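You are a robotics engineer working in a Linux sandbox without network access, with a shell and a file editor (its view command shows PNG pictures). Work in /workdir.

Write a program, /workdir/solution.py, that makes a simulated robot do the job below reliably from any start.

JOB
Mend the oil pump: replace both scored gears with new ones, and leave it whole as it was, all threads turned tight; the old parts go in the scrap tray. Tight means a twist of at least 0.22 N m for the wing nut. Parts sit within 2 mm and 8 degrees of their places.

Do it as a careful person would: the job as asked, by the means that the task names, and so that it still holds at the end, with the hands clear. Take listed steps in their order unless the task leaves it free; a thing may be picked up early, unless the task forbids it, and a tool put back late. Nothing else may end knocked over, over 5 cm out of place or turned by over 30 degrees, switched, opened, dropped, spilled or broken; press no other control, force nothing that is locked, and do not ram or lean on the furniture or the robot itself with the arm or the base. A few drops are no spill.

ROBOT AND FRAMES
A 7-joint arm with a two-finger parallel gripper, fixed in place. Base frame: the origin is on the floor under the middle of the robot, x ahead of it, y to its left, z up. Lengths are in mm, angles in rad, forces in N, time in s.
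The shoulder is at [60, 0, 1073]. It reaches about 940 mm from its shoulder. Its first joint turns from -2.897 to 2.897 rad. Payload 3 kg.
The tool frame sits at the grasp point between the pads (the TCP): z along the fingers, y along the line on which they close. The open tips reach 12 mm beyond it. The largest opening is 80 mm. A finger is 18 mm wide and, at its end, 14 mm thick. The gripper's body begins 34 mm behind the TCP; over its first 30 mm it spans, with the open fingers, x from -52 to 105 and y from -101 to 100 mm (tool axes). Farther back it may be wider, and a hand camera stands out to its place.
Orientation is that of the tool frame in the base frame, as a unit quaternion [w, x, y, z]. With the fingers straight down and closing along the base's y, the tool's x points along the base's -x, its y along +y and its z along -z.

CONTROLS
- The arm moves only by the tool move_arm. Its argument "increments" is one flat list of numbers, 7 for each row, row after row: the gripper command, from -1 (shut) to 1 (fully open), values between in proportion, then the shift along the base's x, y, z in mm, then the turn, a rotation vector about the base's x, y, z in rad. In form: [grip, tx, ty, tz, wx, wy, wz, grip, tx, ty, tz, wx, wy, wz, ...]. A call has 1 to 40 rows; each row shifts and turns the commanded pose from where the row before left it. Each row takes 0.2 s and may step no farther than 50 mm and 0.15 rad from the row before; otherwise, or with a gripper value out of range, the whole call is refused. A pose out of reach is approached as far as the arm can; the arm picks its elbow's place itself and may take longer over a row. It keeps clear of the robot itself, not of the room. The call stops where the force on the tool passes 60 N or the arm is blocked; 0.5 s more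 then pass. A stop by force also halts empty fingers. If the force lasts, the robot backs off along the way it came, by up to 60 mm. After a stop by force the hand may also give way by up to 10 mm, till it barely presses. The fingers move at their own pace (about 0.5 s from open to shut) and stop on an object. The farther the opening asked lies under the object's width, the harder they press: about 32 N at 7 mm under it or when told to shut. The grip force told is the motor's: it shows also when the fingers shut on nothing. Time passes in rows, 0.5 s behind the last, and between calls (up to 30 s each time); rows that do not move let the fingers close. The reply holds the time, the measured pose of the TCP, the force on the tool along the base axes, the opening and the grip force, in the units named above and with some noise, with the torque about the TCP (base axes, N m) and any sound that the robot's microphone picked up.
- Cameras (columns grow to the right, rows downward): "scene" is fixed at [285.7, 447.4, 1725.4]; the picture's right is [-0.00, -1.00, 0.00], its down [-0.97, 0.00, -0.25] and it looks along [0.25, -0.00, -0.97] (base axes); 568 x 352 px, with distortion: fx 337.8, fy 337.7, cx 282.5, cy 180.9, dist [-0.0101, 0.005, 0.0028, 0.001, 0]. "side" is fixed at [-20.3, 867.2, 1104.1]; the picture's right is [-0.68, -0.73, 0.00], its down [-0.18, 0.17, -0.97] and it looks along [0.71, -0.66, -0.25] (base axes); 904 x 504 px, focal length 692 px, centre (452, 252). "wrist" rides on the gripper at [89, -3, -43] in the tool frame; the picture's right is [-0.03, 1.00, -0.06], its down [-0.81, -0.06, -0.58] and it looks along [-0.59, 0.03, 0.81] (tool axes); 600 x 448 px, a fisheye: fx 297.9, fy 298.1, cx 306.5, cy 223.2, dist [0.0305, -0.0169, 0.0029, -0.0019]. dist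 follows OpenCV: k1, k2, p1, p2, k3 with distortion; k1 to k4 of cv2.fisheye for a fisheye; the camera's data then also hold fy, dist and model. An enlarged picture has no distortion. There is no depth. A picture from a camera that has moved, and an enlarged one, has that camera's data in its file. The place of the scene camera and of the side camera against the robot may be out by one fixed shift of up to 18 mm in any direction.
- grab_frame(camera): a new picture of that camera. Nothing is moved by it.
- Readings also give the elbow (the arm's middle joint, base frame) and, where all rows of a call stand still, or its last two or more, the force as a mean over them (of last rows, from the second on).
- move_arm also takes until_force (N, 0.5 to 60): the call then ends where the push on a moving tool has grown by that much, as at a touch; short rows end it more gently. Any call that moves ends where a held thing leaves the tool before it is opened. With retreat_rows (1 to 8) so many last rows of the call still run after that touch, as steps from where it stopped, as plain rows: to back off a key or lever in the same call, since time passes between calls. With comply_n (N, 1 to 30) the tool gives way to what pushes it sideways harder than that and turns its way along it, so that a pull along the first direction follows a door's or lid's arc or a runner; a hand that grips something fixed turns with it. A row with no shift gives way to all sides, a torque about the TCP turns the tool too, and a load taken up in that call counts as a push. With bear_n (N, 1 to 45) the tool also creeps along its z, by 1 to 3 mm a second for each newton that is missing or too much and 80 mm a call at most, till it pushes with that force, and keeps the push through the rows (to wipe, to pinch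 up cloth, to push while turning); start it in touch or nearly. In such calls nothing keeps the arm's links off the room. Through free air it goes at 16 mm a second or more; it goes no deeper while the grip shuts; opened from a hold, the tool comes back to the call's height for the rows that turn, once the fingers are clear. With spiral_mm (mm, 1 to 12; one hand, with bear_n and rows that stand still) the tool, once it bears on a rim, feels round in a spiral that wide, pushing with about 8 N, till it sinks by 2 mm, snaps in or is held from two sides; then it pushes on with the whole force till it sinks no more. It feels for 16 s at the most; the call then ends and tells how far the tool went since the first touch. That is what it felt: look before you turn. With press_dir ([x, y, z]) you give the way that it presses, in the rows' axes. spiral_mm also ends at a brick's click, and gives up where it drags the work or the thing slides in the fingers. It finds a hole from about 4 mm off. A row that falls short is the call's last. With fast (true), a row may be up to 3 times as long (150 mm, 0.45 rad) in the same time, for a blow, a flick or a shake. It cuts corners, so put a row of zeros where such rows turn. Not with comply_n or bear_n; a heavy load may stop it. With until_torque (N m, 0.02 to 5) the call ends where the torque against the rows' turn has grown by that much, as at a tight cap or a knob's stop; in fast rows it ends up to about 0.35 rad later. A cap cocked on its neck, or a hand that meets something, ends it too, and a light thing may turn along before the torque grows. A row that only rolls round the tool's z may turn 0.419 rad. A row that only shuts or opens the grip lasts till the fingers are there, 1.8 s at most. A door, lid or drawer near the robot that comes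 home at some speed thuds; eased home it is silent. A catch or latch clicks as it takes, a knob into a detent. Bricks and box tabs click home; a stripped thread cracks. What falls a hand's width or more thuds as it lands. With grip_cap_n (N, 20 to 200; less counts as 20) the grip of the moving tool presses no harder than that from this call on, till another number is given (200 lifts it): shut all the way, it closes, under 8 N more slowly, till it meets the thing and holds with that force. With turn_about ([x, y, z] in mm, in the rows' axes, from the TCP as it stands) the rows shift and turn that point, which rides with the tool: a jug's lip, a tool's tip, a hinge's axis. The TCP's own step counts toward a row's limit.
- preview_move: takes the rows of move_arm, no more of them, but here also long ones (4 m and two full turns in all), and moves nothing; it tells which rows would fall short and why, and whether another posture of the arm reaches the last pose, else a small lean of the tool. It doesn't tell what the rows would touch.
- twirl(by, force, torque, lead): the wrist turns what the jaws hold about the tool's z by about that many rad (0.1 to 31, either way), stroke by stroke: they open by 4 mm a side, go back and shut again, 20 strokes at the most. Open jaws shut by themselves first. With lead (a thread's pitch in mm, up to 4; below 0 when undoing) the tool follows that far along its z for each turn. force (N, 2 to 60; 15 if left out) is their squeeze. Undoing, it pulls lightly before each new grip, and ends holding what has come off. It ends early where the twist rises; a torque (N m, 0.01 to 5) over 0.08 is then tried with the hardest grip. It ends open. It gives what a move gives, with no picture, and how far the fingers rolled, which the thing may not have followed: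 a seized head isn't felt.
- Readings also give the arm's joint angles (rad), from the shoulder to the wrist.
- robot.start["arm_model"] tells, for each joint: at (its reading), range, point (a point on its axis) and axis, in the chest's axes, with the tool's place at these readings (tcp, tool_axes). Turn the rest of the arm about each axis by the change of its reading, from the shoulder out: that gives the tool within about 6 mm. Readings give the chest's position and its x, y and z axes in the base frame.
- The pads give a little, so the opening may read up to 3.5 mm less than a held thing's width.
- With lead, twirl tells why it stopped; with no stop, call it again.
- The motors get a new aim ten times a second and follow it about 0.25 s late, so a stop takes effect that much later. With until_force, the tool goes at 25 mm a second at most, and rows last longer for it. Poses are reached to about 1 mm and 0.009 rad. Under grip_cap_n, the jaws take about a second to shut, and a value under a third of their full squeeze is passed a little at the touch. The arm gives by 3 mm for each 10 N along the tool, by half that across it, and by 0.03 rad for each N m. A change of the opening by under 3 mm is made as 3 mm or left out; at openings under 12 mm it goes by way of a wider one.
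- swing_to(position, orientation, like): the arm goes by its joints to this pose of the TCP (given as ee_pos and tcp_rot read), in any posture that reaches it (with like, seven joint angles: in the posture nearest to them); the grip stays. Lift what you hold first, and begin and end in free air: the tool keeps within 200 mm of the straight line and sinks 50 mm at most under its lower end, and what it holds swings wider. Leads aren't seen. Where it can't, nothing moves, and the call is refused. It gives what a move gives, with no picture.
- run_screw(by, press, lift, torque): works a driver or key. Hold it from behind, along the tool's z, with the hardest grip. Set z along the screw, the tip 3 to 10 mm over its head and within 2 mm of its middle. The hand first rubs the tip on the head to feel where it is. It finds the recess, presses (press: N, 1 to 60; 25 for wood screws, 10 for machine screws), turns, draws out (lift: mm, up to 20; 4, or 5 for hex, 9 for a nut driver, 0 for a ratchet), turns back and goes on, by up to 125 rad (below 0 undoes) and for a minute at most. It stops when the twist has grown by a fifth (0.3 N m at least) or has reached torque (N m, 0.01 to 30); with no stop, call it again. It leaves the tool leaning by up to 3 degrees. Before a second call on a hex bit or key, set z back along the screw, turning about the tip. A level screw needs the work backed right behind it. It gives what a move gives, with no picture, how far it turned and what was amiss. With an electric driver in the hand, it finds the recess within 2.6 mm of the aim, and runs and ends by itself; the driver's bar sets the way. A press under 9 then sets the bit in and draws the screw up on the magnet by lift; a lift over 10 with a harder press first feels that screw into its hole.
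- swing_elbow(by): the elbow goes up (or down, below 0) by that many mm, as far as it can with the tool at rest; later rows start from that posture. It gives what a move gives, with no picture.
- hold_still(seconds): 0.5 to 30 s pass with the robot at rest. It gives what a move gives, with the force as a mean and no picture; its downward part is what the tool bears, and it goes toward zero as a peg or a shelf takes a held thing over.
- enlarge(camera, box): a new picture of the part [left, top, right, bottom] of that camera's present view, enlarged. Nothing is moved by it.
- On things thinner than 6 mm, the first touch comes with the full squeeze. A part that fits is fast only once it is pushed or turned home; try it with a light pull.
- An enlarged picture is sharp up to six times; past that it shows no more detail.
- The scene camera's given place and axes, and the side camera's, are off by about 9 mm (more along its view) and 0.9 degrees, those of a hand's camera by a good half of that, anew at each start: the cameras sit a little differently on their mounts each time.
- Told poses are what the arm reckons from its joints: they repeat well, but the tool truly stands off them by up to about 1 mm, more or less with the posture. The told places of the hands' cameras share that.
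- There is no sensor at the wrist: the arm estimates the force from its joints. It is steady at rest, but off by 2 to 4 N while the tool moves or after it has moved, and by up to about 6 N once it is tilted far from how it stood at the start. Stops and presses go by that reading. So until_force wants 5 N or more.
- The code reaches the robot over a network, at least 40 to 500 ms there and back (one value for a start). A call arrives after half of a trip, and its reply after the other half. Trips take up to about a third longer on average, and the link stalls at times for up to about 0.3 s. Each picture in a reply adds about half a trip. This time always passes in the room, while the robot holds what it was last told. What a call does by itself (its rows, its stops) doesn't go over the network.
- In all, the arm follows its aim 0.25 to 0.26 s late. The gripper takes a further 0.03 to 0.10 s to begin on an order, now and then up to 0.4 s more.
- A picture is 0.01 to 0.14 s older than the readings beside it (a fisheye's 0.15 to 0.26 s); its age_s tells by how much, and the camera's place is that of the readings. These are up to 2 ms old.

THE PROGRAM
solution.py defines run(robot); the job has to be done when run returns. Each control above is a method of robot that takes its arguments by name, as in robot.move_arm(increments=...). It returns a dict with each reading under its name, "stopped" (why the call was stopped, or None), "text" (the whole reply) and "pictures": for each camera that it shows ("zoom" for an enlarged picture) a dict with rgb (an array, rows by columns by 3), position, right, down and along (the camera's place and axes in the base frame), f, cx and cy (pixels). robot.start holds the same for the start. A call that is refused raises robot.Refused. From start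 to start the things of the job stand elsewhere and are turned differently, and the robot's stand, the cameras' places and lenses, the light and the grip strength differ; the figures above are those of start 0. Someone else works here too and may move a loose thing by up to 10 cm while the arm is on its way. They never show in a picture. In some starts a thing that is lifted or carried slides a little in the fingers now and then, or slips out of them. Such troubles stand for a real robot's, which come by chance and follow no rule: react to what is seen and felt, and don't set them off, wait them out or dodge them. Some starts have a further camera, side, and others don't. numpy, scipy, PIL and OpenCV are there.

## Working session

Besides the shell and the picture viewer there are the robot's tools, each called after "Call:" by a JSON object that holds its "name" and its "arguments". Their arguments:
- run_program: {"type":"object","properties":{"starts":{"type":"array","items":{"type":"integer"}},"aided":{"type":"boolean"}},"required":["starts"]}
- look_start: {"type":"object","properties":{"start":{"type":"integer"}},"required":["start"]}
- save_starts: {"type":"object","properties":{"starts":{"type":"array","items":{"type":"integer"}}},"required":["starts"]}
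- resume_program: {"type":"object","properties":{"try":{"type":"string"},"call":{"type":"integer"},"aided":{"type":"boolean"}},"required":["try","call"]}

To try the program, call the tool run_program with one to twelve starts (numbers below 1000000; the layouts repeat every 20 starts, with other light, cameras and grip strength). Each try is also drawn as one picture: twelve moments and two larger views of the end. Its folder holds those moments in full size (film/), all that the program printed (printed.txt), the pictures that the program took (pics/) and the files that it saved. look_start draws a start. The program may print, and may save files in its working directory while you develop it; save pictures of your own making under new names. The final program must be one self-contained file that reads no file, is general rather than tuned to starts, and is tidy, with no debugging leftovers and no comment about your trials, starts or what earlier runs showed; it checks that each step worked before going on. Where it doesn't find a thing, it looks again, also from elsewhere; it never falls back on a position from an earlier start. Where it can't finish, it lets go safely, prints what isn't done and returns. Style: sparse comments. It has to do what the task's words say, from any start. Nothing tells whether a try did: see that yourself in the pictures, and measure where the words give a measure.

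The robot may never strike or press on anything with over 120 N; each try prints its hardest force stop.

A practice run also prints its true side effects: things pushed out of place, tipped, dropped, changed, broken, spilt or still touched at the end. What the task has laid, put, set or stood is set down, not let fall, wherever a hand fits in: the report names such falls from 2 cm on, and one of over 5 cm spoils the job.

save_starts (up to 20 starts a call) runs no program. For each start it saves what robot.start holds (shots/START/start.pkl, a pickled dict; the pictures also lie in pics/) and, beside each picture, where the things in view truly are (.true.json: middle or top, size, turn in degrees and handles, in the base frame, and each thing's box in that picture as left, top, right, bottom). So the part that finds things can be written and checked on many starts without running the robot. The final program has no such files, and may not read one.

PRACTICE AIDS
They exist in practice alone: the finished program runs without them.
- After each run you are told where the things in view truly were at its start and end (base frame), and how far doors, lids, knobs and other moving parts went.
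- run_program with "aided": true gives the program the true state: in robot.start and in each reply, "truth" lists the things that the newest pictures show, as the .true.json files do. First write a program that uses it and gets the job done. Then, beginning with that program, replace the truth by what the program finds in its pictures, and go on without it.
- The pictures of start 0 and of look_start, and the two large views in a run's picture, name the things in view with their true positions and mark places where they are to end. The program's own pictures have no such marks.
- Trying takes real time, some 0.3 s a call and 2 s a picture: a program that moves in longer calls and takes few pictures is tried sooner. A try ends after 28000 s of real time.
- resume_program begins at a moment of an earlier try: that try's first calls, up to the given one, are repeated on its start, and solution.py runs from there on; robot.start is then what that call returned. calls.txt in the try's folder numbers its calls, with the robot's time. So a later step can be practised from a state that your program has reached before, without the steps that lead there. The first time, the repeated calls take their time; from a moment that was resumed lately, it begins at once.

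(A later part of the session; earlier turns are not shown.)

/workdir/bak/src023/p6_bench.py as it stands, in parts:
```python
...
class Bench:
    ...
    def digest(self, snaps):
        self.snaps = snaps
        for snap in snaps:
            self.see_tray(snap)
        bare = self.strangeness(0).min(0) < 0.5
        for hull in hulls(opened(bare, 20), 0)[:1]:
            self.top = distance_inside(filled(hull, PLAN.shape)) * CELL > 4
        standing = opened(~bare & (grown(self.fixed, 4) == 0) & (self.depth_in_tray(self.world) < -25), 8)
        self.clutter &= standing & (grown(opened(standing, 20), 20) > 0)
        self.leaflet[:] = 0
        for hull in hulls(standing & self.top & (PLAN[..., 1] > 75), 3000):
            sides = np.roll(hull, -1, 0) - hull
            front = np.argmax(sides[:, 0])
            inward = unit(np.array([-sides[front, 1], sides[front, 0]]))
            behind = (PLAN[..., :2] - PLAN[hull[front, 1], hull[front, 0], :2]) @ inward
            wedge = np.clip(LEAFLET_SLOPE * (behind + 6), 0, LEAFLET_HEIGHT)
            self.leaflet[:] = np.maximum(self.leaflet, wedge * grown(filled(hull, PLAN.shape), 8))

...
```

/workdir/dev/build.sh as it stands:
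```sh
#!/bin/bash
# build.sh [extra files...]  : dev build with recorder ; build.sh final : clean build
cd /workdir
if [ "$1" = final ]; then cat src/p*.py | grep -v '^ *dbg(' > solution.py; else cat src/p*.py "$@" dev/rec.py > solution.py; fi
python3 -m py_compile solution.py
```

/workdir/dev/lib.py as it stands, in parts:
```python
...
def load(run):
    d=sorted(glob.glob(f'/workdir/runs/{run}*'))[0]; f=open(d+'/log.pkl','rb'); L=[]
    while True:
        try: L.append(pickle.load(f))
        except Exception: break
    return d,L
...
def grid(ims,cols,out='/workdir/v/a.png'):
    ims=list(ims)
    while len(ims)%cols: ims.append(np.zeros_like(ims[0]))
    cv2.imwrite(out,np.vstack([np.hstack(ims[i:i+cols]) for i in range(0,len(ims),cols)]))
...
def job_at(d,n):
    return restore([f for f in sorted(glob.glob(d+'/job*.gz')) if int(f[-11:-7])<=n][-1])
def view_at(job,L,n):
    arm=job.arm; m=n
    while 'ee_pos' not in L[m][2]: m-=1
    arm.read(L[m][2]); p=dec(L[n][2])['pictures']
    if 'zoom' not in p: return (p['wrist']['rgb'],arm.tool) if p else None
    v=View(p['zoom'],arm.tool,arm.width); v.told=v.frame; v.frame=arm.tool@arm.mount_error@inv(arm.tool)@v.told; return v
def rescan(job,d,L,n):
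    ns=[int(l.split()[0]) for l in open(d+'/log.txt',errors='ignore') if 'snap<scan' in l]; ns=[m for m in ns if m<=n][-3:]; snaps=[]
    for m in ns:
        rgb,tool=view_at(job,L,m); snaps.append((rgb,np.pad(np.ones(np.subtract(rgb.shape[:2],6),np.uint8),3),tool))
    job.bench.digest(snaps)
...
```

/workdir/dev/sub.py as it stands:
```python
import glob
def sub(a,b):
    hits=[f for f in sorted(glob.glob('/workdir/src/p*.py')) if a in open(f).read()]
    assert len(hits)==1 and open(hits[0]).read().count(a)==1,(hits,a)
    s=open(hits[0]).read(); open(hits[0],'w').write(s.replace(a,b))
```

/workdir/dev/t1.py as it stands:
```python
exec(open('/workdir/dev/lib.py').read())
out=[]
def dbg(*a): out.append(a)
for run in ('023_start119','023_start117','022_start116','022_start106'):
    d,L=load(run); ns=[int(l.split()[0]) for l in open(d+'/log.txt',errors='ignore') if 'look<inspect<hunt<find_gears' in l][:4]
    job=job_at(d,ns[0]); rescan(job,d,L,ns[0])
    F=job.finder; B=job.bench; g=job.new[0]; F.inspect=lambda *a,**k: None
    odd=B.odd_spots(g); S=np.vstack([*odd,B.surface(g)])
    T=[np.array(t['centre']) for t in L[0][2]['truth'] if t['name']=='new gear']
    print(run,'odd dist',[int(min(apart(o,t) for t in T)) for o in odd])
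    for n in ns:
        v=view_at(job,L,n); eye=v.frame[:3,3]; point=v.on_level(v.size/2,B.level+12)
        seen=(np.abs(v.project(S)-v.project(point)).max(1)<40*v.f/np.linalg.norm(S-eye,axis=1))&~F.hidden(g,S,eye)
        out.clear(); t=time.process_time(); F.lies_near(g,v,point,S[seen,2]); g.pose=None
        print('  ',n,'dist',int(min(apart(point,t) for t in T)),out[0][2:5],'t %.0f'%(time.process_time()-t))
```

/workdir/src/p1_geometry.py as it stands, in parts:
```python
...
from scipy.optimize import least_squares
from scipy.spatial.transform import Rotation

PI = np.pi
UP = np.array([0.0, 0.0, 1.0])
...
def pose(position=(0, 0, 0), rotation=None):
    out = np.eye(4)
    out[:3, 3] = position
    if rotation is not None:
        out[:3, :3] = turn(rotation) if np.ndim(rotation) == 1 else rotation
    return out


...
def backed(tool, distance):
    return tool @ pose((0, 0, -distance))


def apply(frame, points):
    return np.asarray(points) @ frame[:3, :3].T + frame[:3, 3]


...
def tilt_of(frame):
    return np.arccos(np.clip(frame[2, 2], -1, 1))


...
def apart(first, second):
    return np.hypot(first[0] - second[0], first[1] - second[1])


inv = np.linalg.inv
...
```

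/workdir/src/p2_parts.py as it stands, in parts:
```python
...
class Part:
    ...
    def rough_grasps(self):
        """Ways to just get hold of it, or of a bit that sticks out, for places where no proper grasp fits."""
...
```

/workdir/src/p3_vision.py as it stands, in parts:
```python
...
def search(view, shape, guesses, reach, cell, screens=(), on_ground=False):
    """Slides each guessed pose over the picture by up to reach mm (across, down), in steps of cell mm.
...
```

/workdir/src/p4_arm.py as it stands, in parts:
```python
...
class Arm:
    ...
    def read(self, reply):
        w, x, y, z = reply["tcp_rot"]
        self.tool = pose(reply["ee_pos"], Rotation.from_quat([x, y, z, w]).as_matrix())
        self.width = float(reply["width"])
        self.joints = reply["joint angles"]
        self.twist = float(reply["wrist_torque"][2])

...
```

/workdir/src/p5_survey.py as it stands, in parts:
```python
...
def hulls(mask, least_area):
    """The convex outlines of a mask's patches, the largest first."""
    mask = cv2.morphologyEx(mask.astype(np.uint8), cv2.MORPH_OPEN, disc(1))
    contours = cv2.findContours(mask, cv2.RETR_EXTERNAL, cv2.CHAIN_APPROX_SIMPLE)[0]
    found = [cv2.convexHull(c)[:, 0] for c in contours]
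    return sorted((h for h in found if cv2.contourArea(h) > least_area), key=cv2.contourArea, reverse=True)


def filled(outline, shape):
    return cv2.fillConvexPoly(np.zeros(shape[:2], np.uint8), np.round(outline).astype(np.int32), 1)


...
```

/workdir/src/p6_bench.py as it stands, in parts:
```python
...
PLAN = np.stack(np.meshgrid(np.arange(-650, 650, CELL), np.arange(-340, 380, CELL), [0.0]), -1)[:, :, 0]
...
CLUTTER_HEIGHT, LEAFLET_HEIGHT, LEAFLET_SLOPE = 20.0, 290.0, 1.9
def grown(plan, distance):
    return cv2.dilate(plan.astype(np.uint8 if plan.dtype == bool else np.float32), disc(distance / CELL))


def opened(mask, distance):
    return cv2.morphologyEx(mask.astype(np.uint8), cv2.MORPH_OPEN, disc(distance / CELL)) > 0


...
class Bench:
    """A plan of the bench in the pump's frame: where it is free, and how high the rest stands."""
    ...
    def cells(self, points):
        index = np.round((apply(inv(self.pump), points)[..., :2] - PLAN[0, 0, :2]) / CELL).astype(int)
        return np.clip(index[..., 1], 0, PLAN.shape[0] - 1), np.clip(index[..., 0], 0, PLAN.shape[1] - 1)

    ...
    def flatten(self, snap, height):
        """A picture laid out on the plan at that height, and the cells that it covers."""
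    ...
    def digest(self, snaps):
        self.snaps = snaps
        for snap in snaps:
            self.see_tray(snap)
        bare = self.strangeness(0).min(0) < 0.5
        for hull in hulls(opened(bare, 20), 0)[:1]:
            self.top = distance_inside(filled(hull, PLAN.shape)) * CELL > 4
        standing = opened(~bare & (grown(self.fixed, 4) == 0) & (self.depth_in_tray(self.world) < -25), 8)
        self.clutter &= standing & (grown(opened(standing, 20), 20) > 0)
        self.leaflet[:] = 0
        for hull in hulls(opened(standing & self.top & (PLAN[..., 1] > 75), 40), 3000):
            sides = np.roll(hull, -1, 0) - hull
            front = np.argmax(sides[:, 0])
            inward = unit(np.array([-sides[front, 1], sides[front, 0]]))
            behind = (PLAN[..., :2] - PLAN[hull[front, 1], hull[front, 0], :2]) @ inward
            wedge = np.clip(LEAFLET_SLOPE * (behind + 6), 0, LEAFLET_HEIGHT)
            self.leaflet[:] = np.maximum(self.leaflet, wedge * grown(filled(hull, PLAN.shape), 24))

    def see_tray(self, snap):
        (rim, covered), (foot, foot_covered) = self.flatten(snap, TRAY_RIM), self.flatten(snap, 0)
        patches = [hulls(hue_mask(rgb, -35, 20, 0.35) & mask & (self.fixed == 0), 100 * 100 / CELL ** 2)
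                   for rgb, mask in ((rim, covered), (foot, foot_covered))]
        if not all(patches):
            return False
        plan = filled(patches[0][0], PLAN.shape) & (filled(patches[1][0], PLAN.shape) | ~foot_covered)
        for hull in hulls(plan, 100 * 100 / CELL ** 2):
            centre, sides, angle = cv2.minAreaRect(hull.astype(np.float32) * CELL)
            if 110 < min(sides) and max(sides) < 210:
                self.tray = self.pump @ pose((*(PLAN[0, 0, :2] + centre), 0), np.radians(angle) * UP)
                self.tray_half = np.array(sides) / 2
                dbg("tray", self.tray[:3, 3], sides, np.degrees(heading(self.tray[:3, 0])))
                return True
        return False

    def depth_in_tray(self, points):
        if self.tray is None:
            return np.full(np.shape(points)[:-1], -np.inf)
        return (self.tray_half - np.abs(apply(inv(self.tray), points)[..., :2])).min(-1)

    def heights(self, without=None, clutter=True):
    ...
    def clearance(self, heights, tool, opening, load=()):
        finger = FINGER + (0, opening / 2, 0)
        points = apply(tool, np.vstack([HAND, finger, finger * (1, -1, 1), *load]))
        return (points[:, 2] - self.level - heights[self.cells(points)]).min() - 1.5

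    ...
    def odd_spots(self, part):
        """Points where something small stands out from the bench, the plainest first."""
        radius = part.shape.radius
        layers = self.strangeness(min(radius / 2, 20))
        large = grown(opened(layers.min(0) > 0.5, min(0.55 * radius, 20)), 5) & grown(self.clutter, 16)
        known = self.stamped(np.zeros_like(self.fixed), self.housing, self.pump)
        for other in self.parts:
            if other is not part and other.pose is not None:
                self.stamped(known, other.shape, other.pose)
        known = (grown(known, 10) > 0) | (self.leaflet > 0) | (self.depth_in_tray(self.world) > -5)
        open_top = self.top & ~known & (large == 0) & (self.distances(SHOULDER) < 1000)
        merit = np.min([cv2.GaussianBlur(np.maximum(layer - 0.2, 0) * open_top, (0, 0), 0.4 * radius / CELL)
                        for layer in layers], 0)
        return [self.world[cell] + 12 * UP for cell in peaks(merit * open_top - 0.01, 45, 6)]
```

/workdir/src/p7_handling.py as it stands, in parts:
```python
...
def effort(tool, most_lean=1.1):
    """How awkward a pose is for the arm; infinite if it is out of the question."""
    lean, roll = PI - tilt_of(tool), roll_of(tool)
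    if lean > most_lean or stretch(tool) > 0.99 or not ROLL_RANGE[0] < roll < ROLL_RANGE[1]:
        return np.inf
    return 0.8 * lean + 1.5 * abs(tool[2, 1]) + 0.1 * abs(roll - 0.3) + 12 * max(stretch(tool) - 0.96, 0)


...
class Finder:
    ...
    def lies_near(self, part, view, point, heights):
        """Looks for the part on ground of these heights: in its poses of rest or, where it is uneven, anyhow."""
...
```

```bash
cd /workdir && cat > dev/t2.py <<'E'
exec(open('/workdir/dev/lib.py').read())
d,L=load('023_start112'); job=job_at(d,457); job.pilot.held=None; rescan(job,d,L,500)
B=job.bench; g=job.old[1]; F=job.finder; F.inspect=lambda *a,**k: None
n=[int(l.split()[0]) for l in open(d+'/log.txt',errors='ignore') if 'look<inspect<is_at' in l][-1]
v=view_at(job,L,n); F.lies_near(g,v,np.array([731,-324,752.]),np.array([B.level+8]))
print(apply(inv(B.pump),g.middle))
H=B.heights(g); c=B.cells(g.middle); print(H[c[0]-4:c[0]+16,c[1]].round())
res=[]
for gr in g.kind.grasps+g.rough_grasps():
    t=g.pose@gr.frame
    if effort(t)<np.inf: res.append((min(B.clearance(H,backed(t,b),gr.opening) for b in (0,15,32)),gr.cost,gr.width,np.degrees(PI-tilt_of(t))))
res.sort(reverse=True); print(len(res)); print(np.array(res[:8]))
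snaps=B.snaps
ims=[cv2.resize(v.rgb[:,:,::-1],(480,480))]
rgb,_=B.flatten(snaps[1],0); im=rgb[:,:,::-1].copy(); im[(B.leaflet>0)&(B.leaflet<5)]=(0,0,255)
ims.append(cv2.resize(im[c[0]-60:c[0]+60,c[1]-120:c[1]+60][::-1],None,fx=4,fy=4))
cv2.imwrite('v/a.png',np.hstack(ims))
print([t for l in L for t in l[2].get('truth',[]) if t['name']=='leaflet'][-1])
E
python3 dev/t2.py
```

```text
# tray [ 651.12 -456.53  733.22] (127.36671447753906, 128.8979949951172) -5.055420386111559
# tray [ 649.58 -469.33  733.22] (128.3575439453125, 158.80307006835938) -5.055420386111559
# tray [ 650.36 -468.93  733.22] (130.04910278320312, 160.44674682617188) -4.884895788943588
# spot scored gear 0.74 [ 730.75 -323.81  752.87] 118.7 [0.]
# colour 0.8530535723283914
# confirm scored gear 0.74 [122.3  107.91  33.8 ] 118.6 160.6 [0.]
[147.43 114.42  19.66]
[16. 20. 24. 27. 31. 35. 39. 42. 46. 50. 54. 58. 61. 65. 69. 73. 76. 80. 84. 88.]
1857
[[ -6.54  15.72  41.4   44.  ]
 [ -8.62  14.41  39.04  11.  ]
 [-10.59  15.15  41.4   33.  ]
 [-14.76  16.3   41.48  55.  ]
 [-15.11  14.57  41.4   22.  ]
 [-17.02  14.28  41.07  11.  ]
 [-18.34  15.73  41.48  44.  ]
 [-18.34  15.73  41.48  44.  ]]
{'name': 'leaflet', 'centre': [848.0, -302.0, 868.0], 'size': [425.0, 195.0, 269.0], 'yaw': -84.0, 'tilt': 0, 'foot_top_z': [734.0, 1003.0]}
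```

View /workdir/v/a.png

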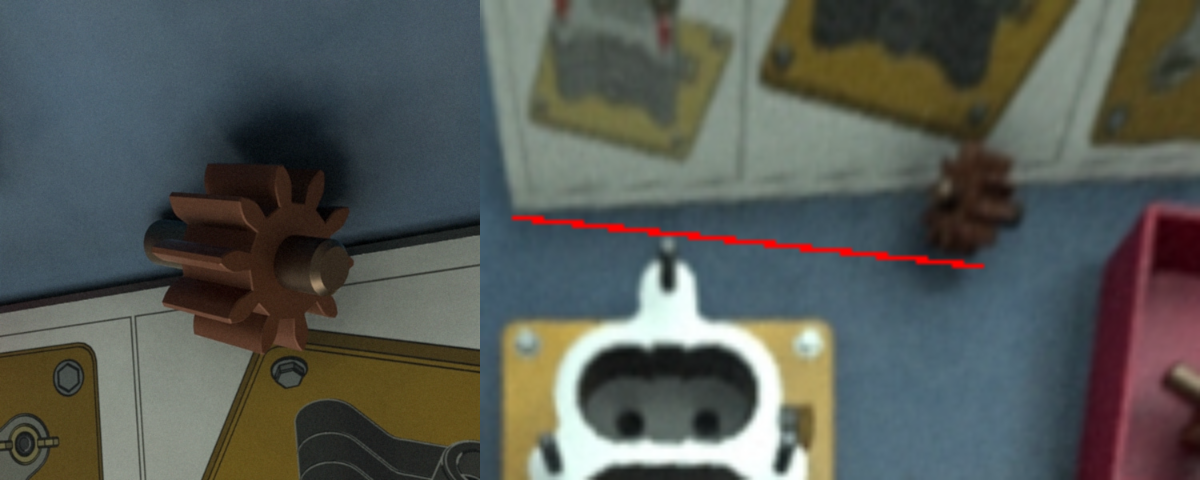

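```bash
cd /workdir && cat > /tmp/e.py <<'E'
exec(open('/workdir/dev/sub.py').read())
sub("hulls(standing & self.top & (PLAN[..., 1] > 75), 3000)","hulls(opened(standing & self.top & (PLAN[..., 1] > 75), 40), 3000)")
sub("wedge * grown(filled(hull, PLAN.shape), 8))","wedge * grown(filled(hull, PLAN.shape), 24))")
E
grep -c 'opened(standing & self.top' src/p6_bench.py || python3 /tmp/e.py
sed -i "s/t\['middle'\]/t['centre']/" dev/t1.py; python3 dev/t2.py | tail -12; python3 dev/t1.py
```

```text
0
[147.43 114.42  19.66]
[ 0.  0.  0.  0.  0.  0.  0.  0.  0.  0.  0.  4.  8. 11. 15. 19. 23. 27. 30. 34.]
1857
[[25.28 14.   41.4  11.  ]
 [25.28 13.99 41.28 11.  ]
 [22.54 14.57 41.4  22.  ]
 [22.54 14.57 41.27 22.  ]
 [18.16 13.64 41.28 11.  ]
 [16.05 14.22 41.4  22.  ]
 [16.05 14.22 41.28 22.  ]
 [15.35 13.65 41.4  11.  ]]
{'name': 'leaflet', 'centre': [848.0, -302.0, 868.0], 'size': [425.0, 195.0, 269.0], 'yaw': -84.0, 'tilt': 0, 'foot_top_z': [734.0, 1003.0]}
023_start119 odd dist [9, 17, 381, 270, 331, 278]
   33 dist 2 (np.float64(0.66), array([235.86, 493.14, 766.22]), np.float64(0.1)) t 1
   37 dist 12 (np.float64(0.64), array([561.65, 513.39, 766.32]), np.float64(0.2)) t 1
   40 dist 265 (np.float64(0.34), array([679.88, 839.08, 756.17]), np.float64(89.7)) t 3
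   43 dist 378 (np.float64(0.33), array([789.29, 261.43, 761.63]), np.float64(47.7)) t 6
023_start117 odd dist [487, 444, 408, 8, 19, 527]
   35 dist 485 (np.float64(0.33), array([823.74, 346.79, 768.52]), np.float64(38.9)) t 7
   38 dist 409 (np.float64(0.36), array([748.53, 431.  , 769.54]), np.float64(38.2)) t 6
   41 dist 3 (np.float64(0.74), array([359.87, 526.79, 771.95]), np.float64(0.2)) t 1
   47 dist 484 (np.float64(0.34), array([824.25, 347.45, 768.02]), np.float64(39.1)) t 7
022_start116 odd dist [521, 6, 16, 452, 408, 521]
   32 dist 513 (np.float64(0.25), array([ 726.69, -551.3 ,  771.17]), np.float64(45.9)) t 6
   35 dist 8 (np.float64(0.69), array([500.09, -83.71, 775.76]), np.float64(0.2)) t 1
   41 dist 513 (np.float64(0.32), array([ 722.89, -552.25,  769.88]), np.float64(44.2)) t 6
   44 dist 13 (np.float64(0.69), array([733.44,   2.01, 776.16]), np.float64(0.2)) t 1
022_start106 odd dist [4, 332, 378, 305, 589, 20]
   33 dist 9 (np.float64(0.71), array([459.05, 216.33, 769.8 ]), np.float64(0.3)) t 1
   39 dist 329 (np.float64(0.27), array([797.98, 169.22, 761.43]), np.float64(69.2)) t 6
   42 dist 374 (np.float64(0.24), array([826.61, 134.04, 761.93]), np.float64(60.8)) t 6
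   45 dist 301 (np.float64(0.37), array([734.36, 234.07, 757.45]), np.float64(95.1)) t 6
```

```bash
cd /workdir && cat > dev/odd_test.py <<'E'
exec(open('/workdir/dev/lib.py').read())
import re
def dbg(*a): pass
ims=[]
for run in sorted(glob.glob('/workdir/runs/022*')+glob.glob('/workdir/runs/01[567]*')):
    d,L=load(run.split('/')[-1]); T=[]
    for l in open(d+'/log.txt',errors='ignore'):
        if 'confirm new gear' in l and float(l.split()[4])>.48: T.append(np.array(re.search(r'\[(.*?)\]',l).group(1).split(),float))
        if 'STEP take off wing nut 1' in l: break
        if 'RESULT' in l: res=l
    ns=[int(l.split()[0]) for l in open(d+'/log.txt',errors='ignore') if 'snap<scan' in l][:3]
    try: old=job_at(d,ns[0])
    except Exception as e: print(run,e); continue
    B=Bench(old.arm,old.bench.pump,old.size); B.parts=old.bench.parts; old.bench=B; rescan(old,d,L,ns[-1])
    odd=apply(inv(B.pump),B.odd_spots(old.new[0]))
    print(run[-12:],[int(min(apart(o,t) for t in T)) for o in odd],'tray depth',[int(B.depth_in_tray(apply(B.pump,t))) for t in T], 'far',[int(np.hypot(*t[:2])) for t in T],flush=True)
    im=B.flatten(B.snaps[1],0)[0][:,:,::-1].copy()
    cv2.drawContours(im,cv2.findContours((B.leaflet>0).astype(np.uint8),0,2)[0],-1,(0,0,255),2)
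    cv2.drawContours(im,cv2.findContours((B.clutter>0).astype(np.uint8),0,2)[0],-1,(0,255,255),1)
    for i,o in enumerate(odd): cv2.circle(im,tuple(((o[:2]-PLAN[0,0,:2])/2).astype(int).tolist()),16,(0,255,0) if i<2 else (255,0,255),2)
    ims.append(cv2.resize(im[::-1],None,fx=.5,fy=.5,interpolation=cv2.INTER_AREA)); del L
grid(ims,5)
E
sed -i 's/(self.depth_in_tray(self.world) > -5)/(self.depth_in_tray(self.world) > -25)/' src/p6_bench.py; timeout 550 python3 dev/odd_test.py
```

```text
s/015_start0 [23, 10, 66, 38, 52, 158] tray depth [-342, -381] far [166, 249]
015_start105 [10, 13, 467, 126, 49, 33] tray depth [-500, -374] far [343, 231]
016_start101 [9, 8, 43, 53] tray depth [-328, -331] far [142, 186]
016_start111 [17, 4, 62, 158, 64, 185] tray depth [-329, -286] far [301, 144]
016_start113 [36, 13, 35, 49, 109, 10] tray depth [-493, -257] far [357, 149]
016_start115 [15, 9, 249, 60, 102, 43] tray depth [-436, -233] far [291, 136]
017_start202 [18, 21, 151, 567, 118] tray depth [-483, -447] far [329, 304]
017_start203 [13, 6, 49, 590, 87, 31] tray depth [-331, -505] far [155, 301]
017_start204 [19, 7, 465, 297, 194, 550] tray depth [-359, -312] far [261, 153]
017_start206 [6, 18, 374, 29, 529, 511] tray depth [-133, -372] far [142, 166]
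017_start207 [7, 2, 335, 307, 48, 50] tray depth [-279, -183] far [125, 123]
017_start208 [14, 5, 493, 754, 521, 122] tray depth [-594, -243] far [416, 130]
017_start210 [7, 12, 573, 99, 535, 50] tray depth [-329, -421] far [164, 223]
017_start212 [8, 5, 549, 299, 524, 264] tray depth [-330, -218] far [130, 127]
017_start214 [8, 8, 398, 53, 93, 223] tray depth [-521, -343] far [309, 146]
017_start216 [15, 5, 568, 534, 113, 289] tray depth [-353, -340] far [235, 155]
017_start217 [21, 7, 111, 25, 155, 64] tray depth [-513, -304] far [347, 176]
017_start218 [10, 3, 338, 214, 419, 171] tray depth [-566, -184] far [394, 110]
022_start100 [22, 8, 51, 424, 256, 323] tray depth [-339, -383] far [162, 248]
022_start103 [12, 7, 50, 87, 32, 45] tray depth [-331, -506] far [154, 302]
022_start106 [4, 589, 21, 496, 541, 23] tray depth [-133, -373] far [141, 166]
022_start108 [16, 7, 109, 146, 61, 51] tray depth [-594, -242] far [417, 130]
022_start109 [15, 14, 262, 389, 414, 151] tray depth [-469, -247] far [315, 150]
022_start110 [11, 5, 561, 532, 125, 525] tray depth [-422, -331] far [223, 164]
022_start112 [8, 549, 4, 108, 307, 489] tray depth [-331, -219] far [130, 127]
022_start114 [15, 7, 94, 307, 407, 360] tray depth [-522, -344] far [309, 146]
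022_start116 [6, 16, 123, 175, 242, 577] tray depth [-340, -353] far [156, 235]
022_start117 [15, 8, 532, 130, 111, 59] tray depth [-305, -513] far [176, 347]
022_start118 [13, 4, 200, 84] tray depth [-565, -183] far [394, 111]
022_start119 [10, 14, 269, 231, 435, 57] tray depth [-181, -462] far [159, 299]
```

View /workdir/v/a.png

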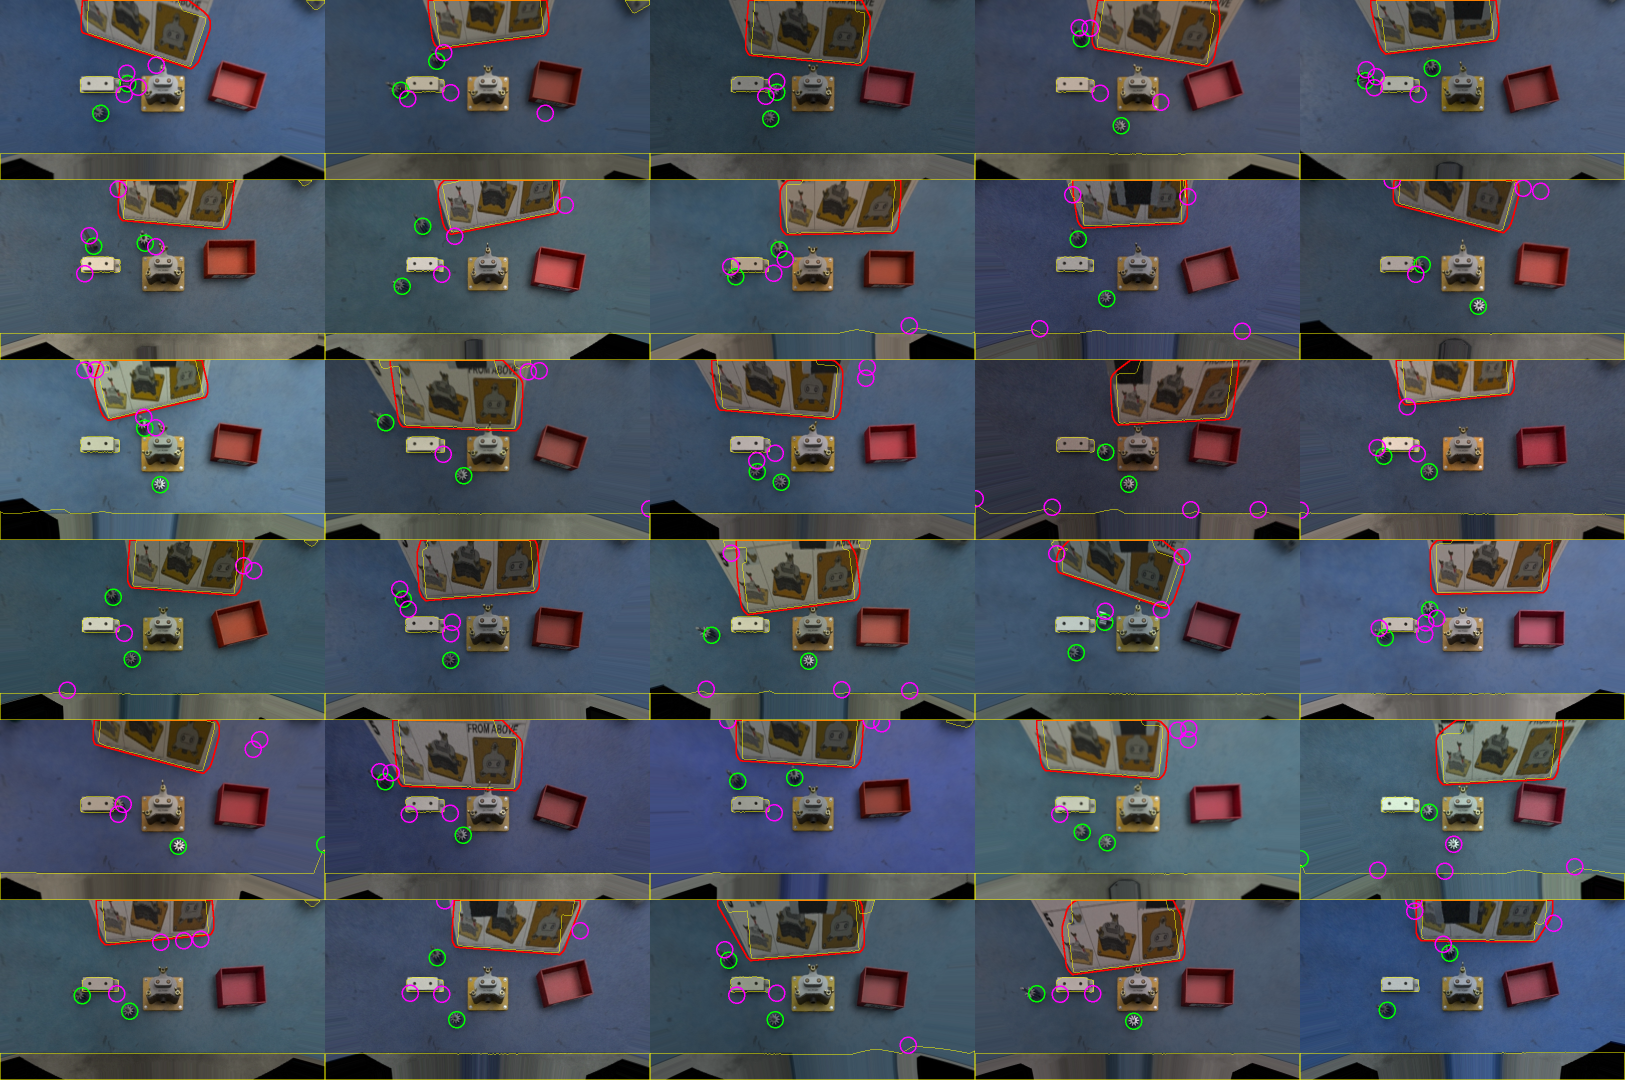

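```bash
cd /workdir && cat > /tmp/e.py <<'E'
exec(open('/workdir/dev/sub.py').read())
s=open('/workdir/src/p6_bench.py').read()
a=s.index("        self.leaflet[:] = 0\n"); b=s.index("    def see_tray")
s=s[:a]+'''        self.see_leaflet(standing & self.top & (PLAN[..., 1] > 75))

    def see_leaflet(self, standing):
        """What is large and stands behind the pump is taken for a wedge that rises from its front edge."""
        self.leaflet[:] = 0
        for hull in hulls(standing, 3000):
            outline = filled(hull, PLAN.shape)
            patch = standing & outline
            cols = np.flatnonzero(patch.any(0))
            x, y, _ = PLAN[patch.argmax(0)[cols], cols].T
            slope, offset = siegelslopes(y, x)
            behind = (PLAN[..., 1] - offset - slope * PLAN[..., 0]) / np.hypot(1, slope)
            wedge = np.clip(LEAFLET_SLOPE * (behind + 8), 0, LEAFLET_HEIGHT)
            self.leaflet[:] = np.maximum(self.leaflet, wedge * grown(outline, 8))

'''+s[b:]
open('/workdir/src/p6_bench.py','w').write(s)
sub("from scipy.spatial.transform import Rotation\n","from scipy.spatial.transform import Rotation\nfrom scipy.stats import siegelslopes\n")
E
python3 /tmp/e.py; python3 dev/t2.py | tail -12 | head -6; timeout 550 python3 dev/odd_test.py | cut -c1-48 | paste - -
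```

```text
[147.43 114.42  19.66]
[ 0.  0.  0.  0.  0.  0.  0.  0.  0.  0.  0.  0.  2.  5.  9. 13. 20. 21. 24. 28.]
1857
[[25.28 14.   41.4  11.  ]
 [25.28 13.99 41.28 11.  ]
 [22.54 14.57 41.4  22.  ]
s/015_start0 [23, 10, 66, 38, 270, 52] tray dept	015_start105 [10, 13, 467, 126, 57, 46] tray dep
016_start101 [9, 8, 43, 53] tray depth [-328, -3	016_start111 [17, 4, 52, 62, 158, 185] tray dept
016_start113 [36, 13, 35, 49, 109, 10] tray dept	016_start115 [15, 9, 252, 60, 102, 43] tray dept
017_start202 [18, 21, 151, 564, 596, 119] tray d	017_start203 [13, 6, 49, 590, 87, 31] tray depth
017_start204 [461, 19, 7, 444, 297, 550] tray de	017_start206 [372, 6, 18, 29, 529, 511] tray dep
017_start207 [7, 2, 48, 50, 46, 378] tray depth 	017_start208 [14, 5, 493, 754, 521, 122] tray de
017_start210 [7, 12, 573, 99, 535, 50] tray dept	017_start212 [8, 5, 549, 299, 524, 264] tray dep
017_start214 [8, 8, 398, 53, 93, 224] tray depth	017_start216 [15, 5, 531, 573, 113, 289] tray de
017_start217 [21, 7, 111, 25, 155, 64] tray dept	017_start218 [10, 3, 214, 419, 171, 178] tray de
022_start100 [22, 8, 428, 51, 253, 63] tray dept	022_start103 [12, 7, 50, 87, 32, 45] tray depth 
022_start106 [4, 589, 21, 496, 541, 23] tray dep	022_start108 [16, 7, 109, 146, 61, 47] tray dept
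022_start109 [15, 14, 261, 389, 414, 255] tray d	022_start110 [11, 5, 561, 532, 125, 525] tray de
022_start112 [8, 549, 4, 108, 307, 489] tray dep	022_start114 [15, 7, 94, 307, 407, 360] tray dep
022_start116 [6, 16, 123, 175, 242, 577] tray de	022_start117 [15, 8, 532, 130, 111, 59] tray dep
022_start118 [13, 4, 200, 84] tray depth [-565, 	022_start119 [10, 14, 271, 234, 431, 199] tray d
```

View /workdir/v/a.png

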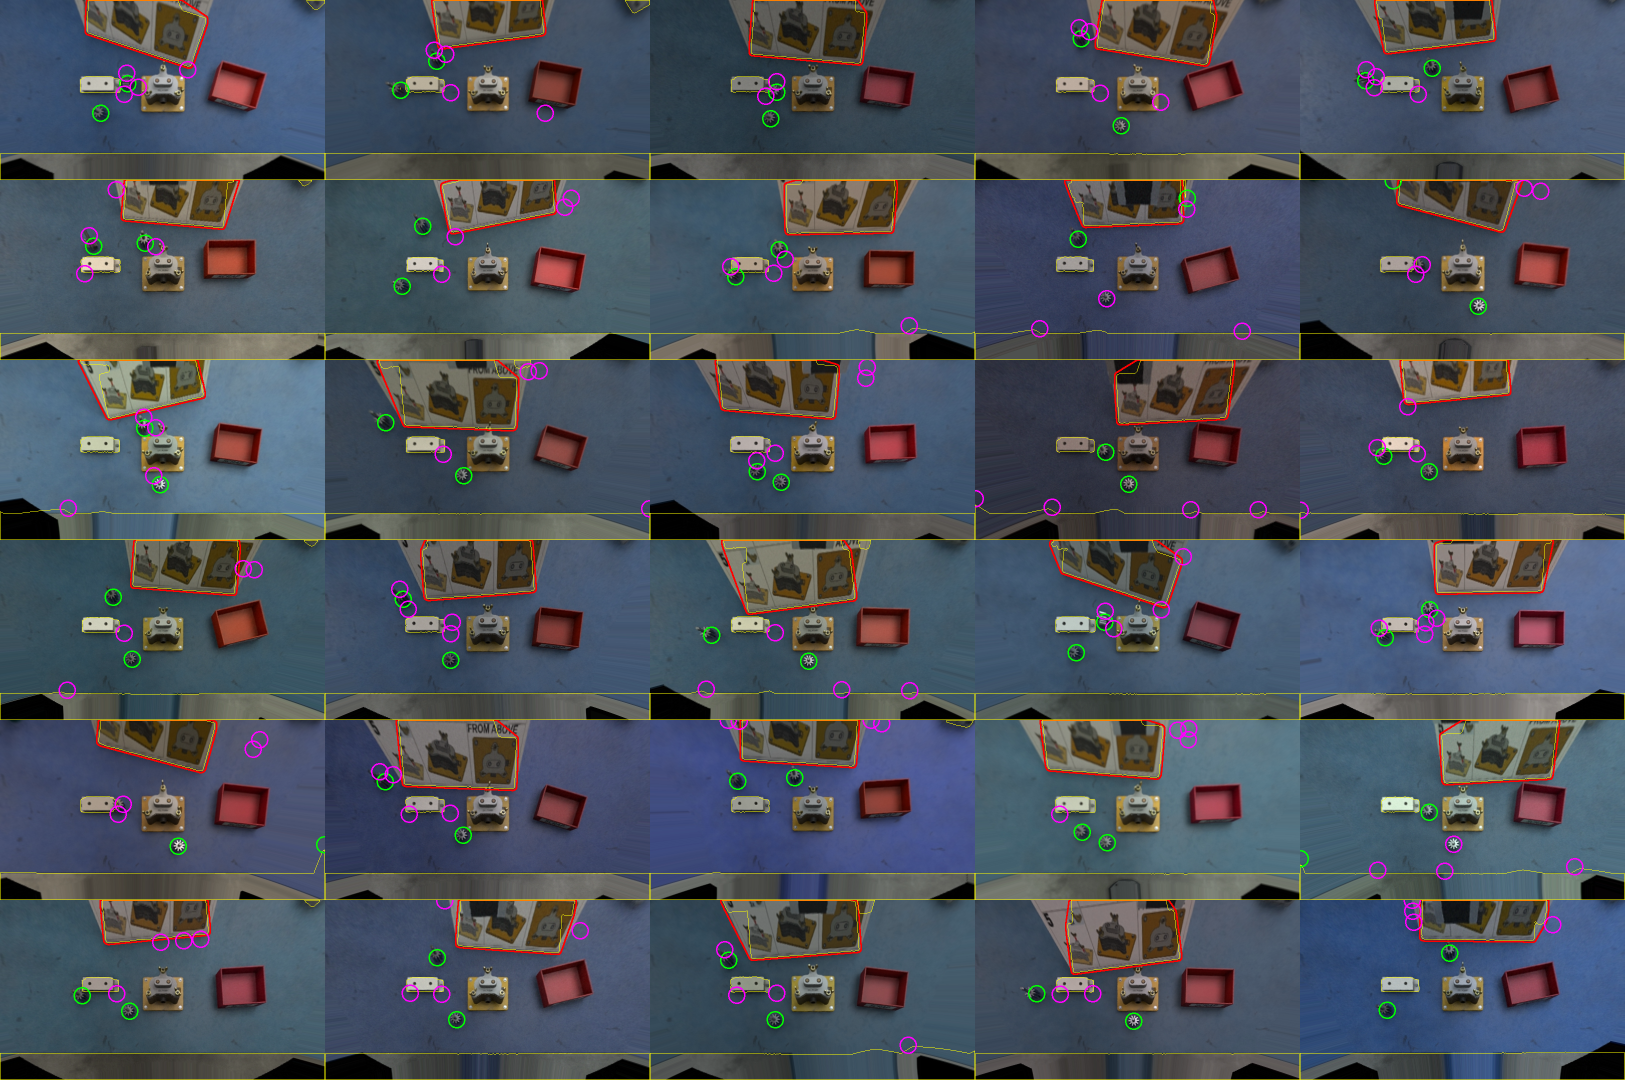

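```bash
cd /workdir && python3 - <<'E'
import glob,re
fs=sorted(glob.glob('src/p*.py'))
for i,f in enumerate(fs):
    s=open(f).read().strip('\n'); s=re.sub(r'\n{4,}','\n\n\n',s)
    open(f,'w').write(s+('\n\n\n' if i<len(fs)-1 else '\n'))
E
rm -rf bak/src023; cp -r src bak/src024; dev/build.sh; grep -c DROP_P solution.py; cat dev/sum.py; rm -rf runs/019_* runs/023_start108
```

```text
0
# compact health summary of runs
import sys,re,glob
import numpy as np
for pat in sys.argv[1:]:
  for d in sorted(glob.glob(f'/workdir/runs/{pat}*')):
    L=open(d+'/log.txt',errors='ignore').read().split('\n'); n=0
    sc={'spot':[],'confirm':[],'in hand':[]}; notes=[]; tw=[]; ins=[]; T=[]
    for l in L:
        if re.match(r'\d+ t',l):
            n=int(l.split()[0])
            m=re.search(r'stroke<tighten.*Tz(\S+)',l)
            if m: T.append(float(m[1]))
            e=re.search(r"\[['\"].*",l)
            if e and not re.search(r'every row is in reach|torque grew',e[0]) and not re.search(' prev |raise_elbow|touch_down|feel_height',l): notes.append(f'{n}:{l.split()[3][:30]} {e[0][:90]}')
        for k in sc:
            m=re.match(r'   # %s (wing nut|cover|new gear|scored gear) (\d+ )?([01]\.\d+)(.*)'%k,l)
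            if m:
                sc[k].append(float(m[3]))
                if k=='in hand' and int(m[2])>1: notes.append(f'{n}:in hand {m[1]} {m[3]}'+re.sub(' +',' ',m[4]))
                elif float(m[3])<0.58: notes.append(f'{n}:{k} {m[1]} {m[3]}')
        if 'MISHAP' in l: notes.append(f'{n}:'+l.strip()[2:])
        if '# twist' in l: tw.append('%.2f/%.2f'%(float(l.split()[2]),max(T))); T=[]
        if '# insert' in l: ins.append('%s%.1f'%(l.split()[2][0],float(l.split()[-1])))
        if '# height error' in l: he=float(l.split()[-1])
    print('==',d.split('/')[-1],[l for l in L if l.startswith('wall')],'he %.1f'%he,'twist',*tw,'| ins',*ins,'| med',*['%.2f'%np.median(v) for v in sc.values() if v])
    for x in notes[:25]: print('    ',x)
```

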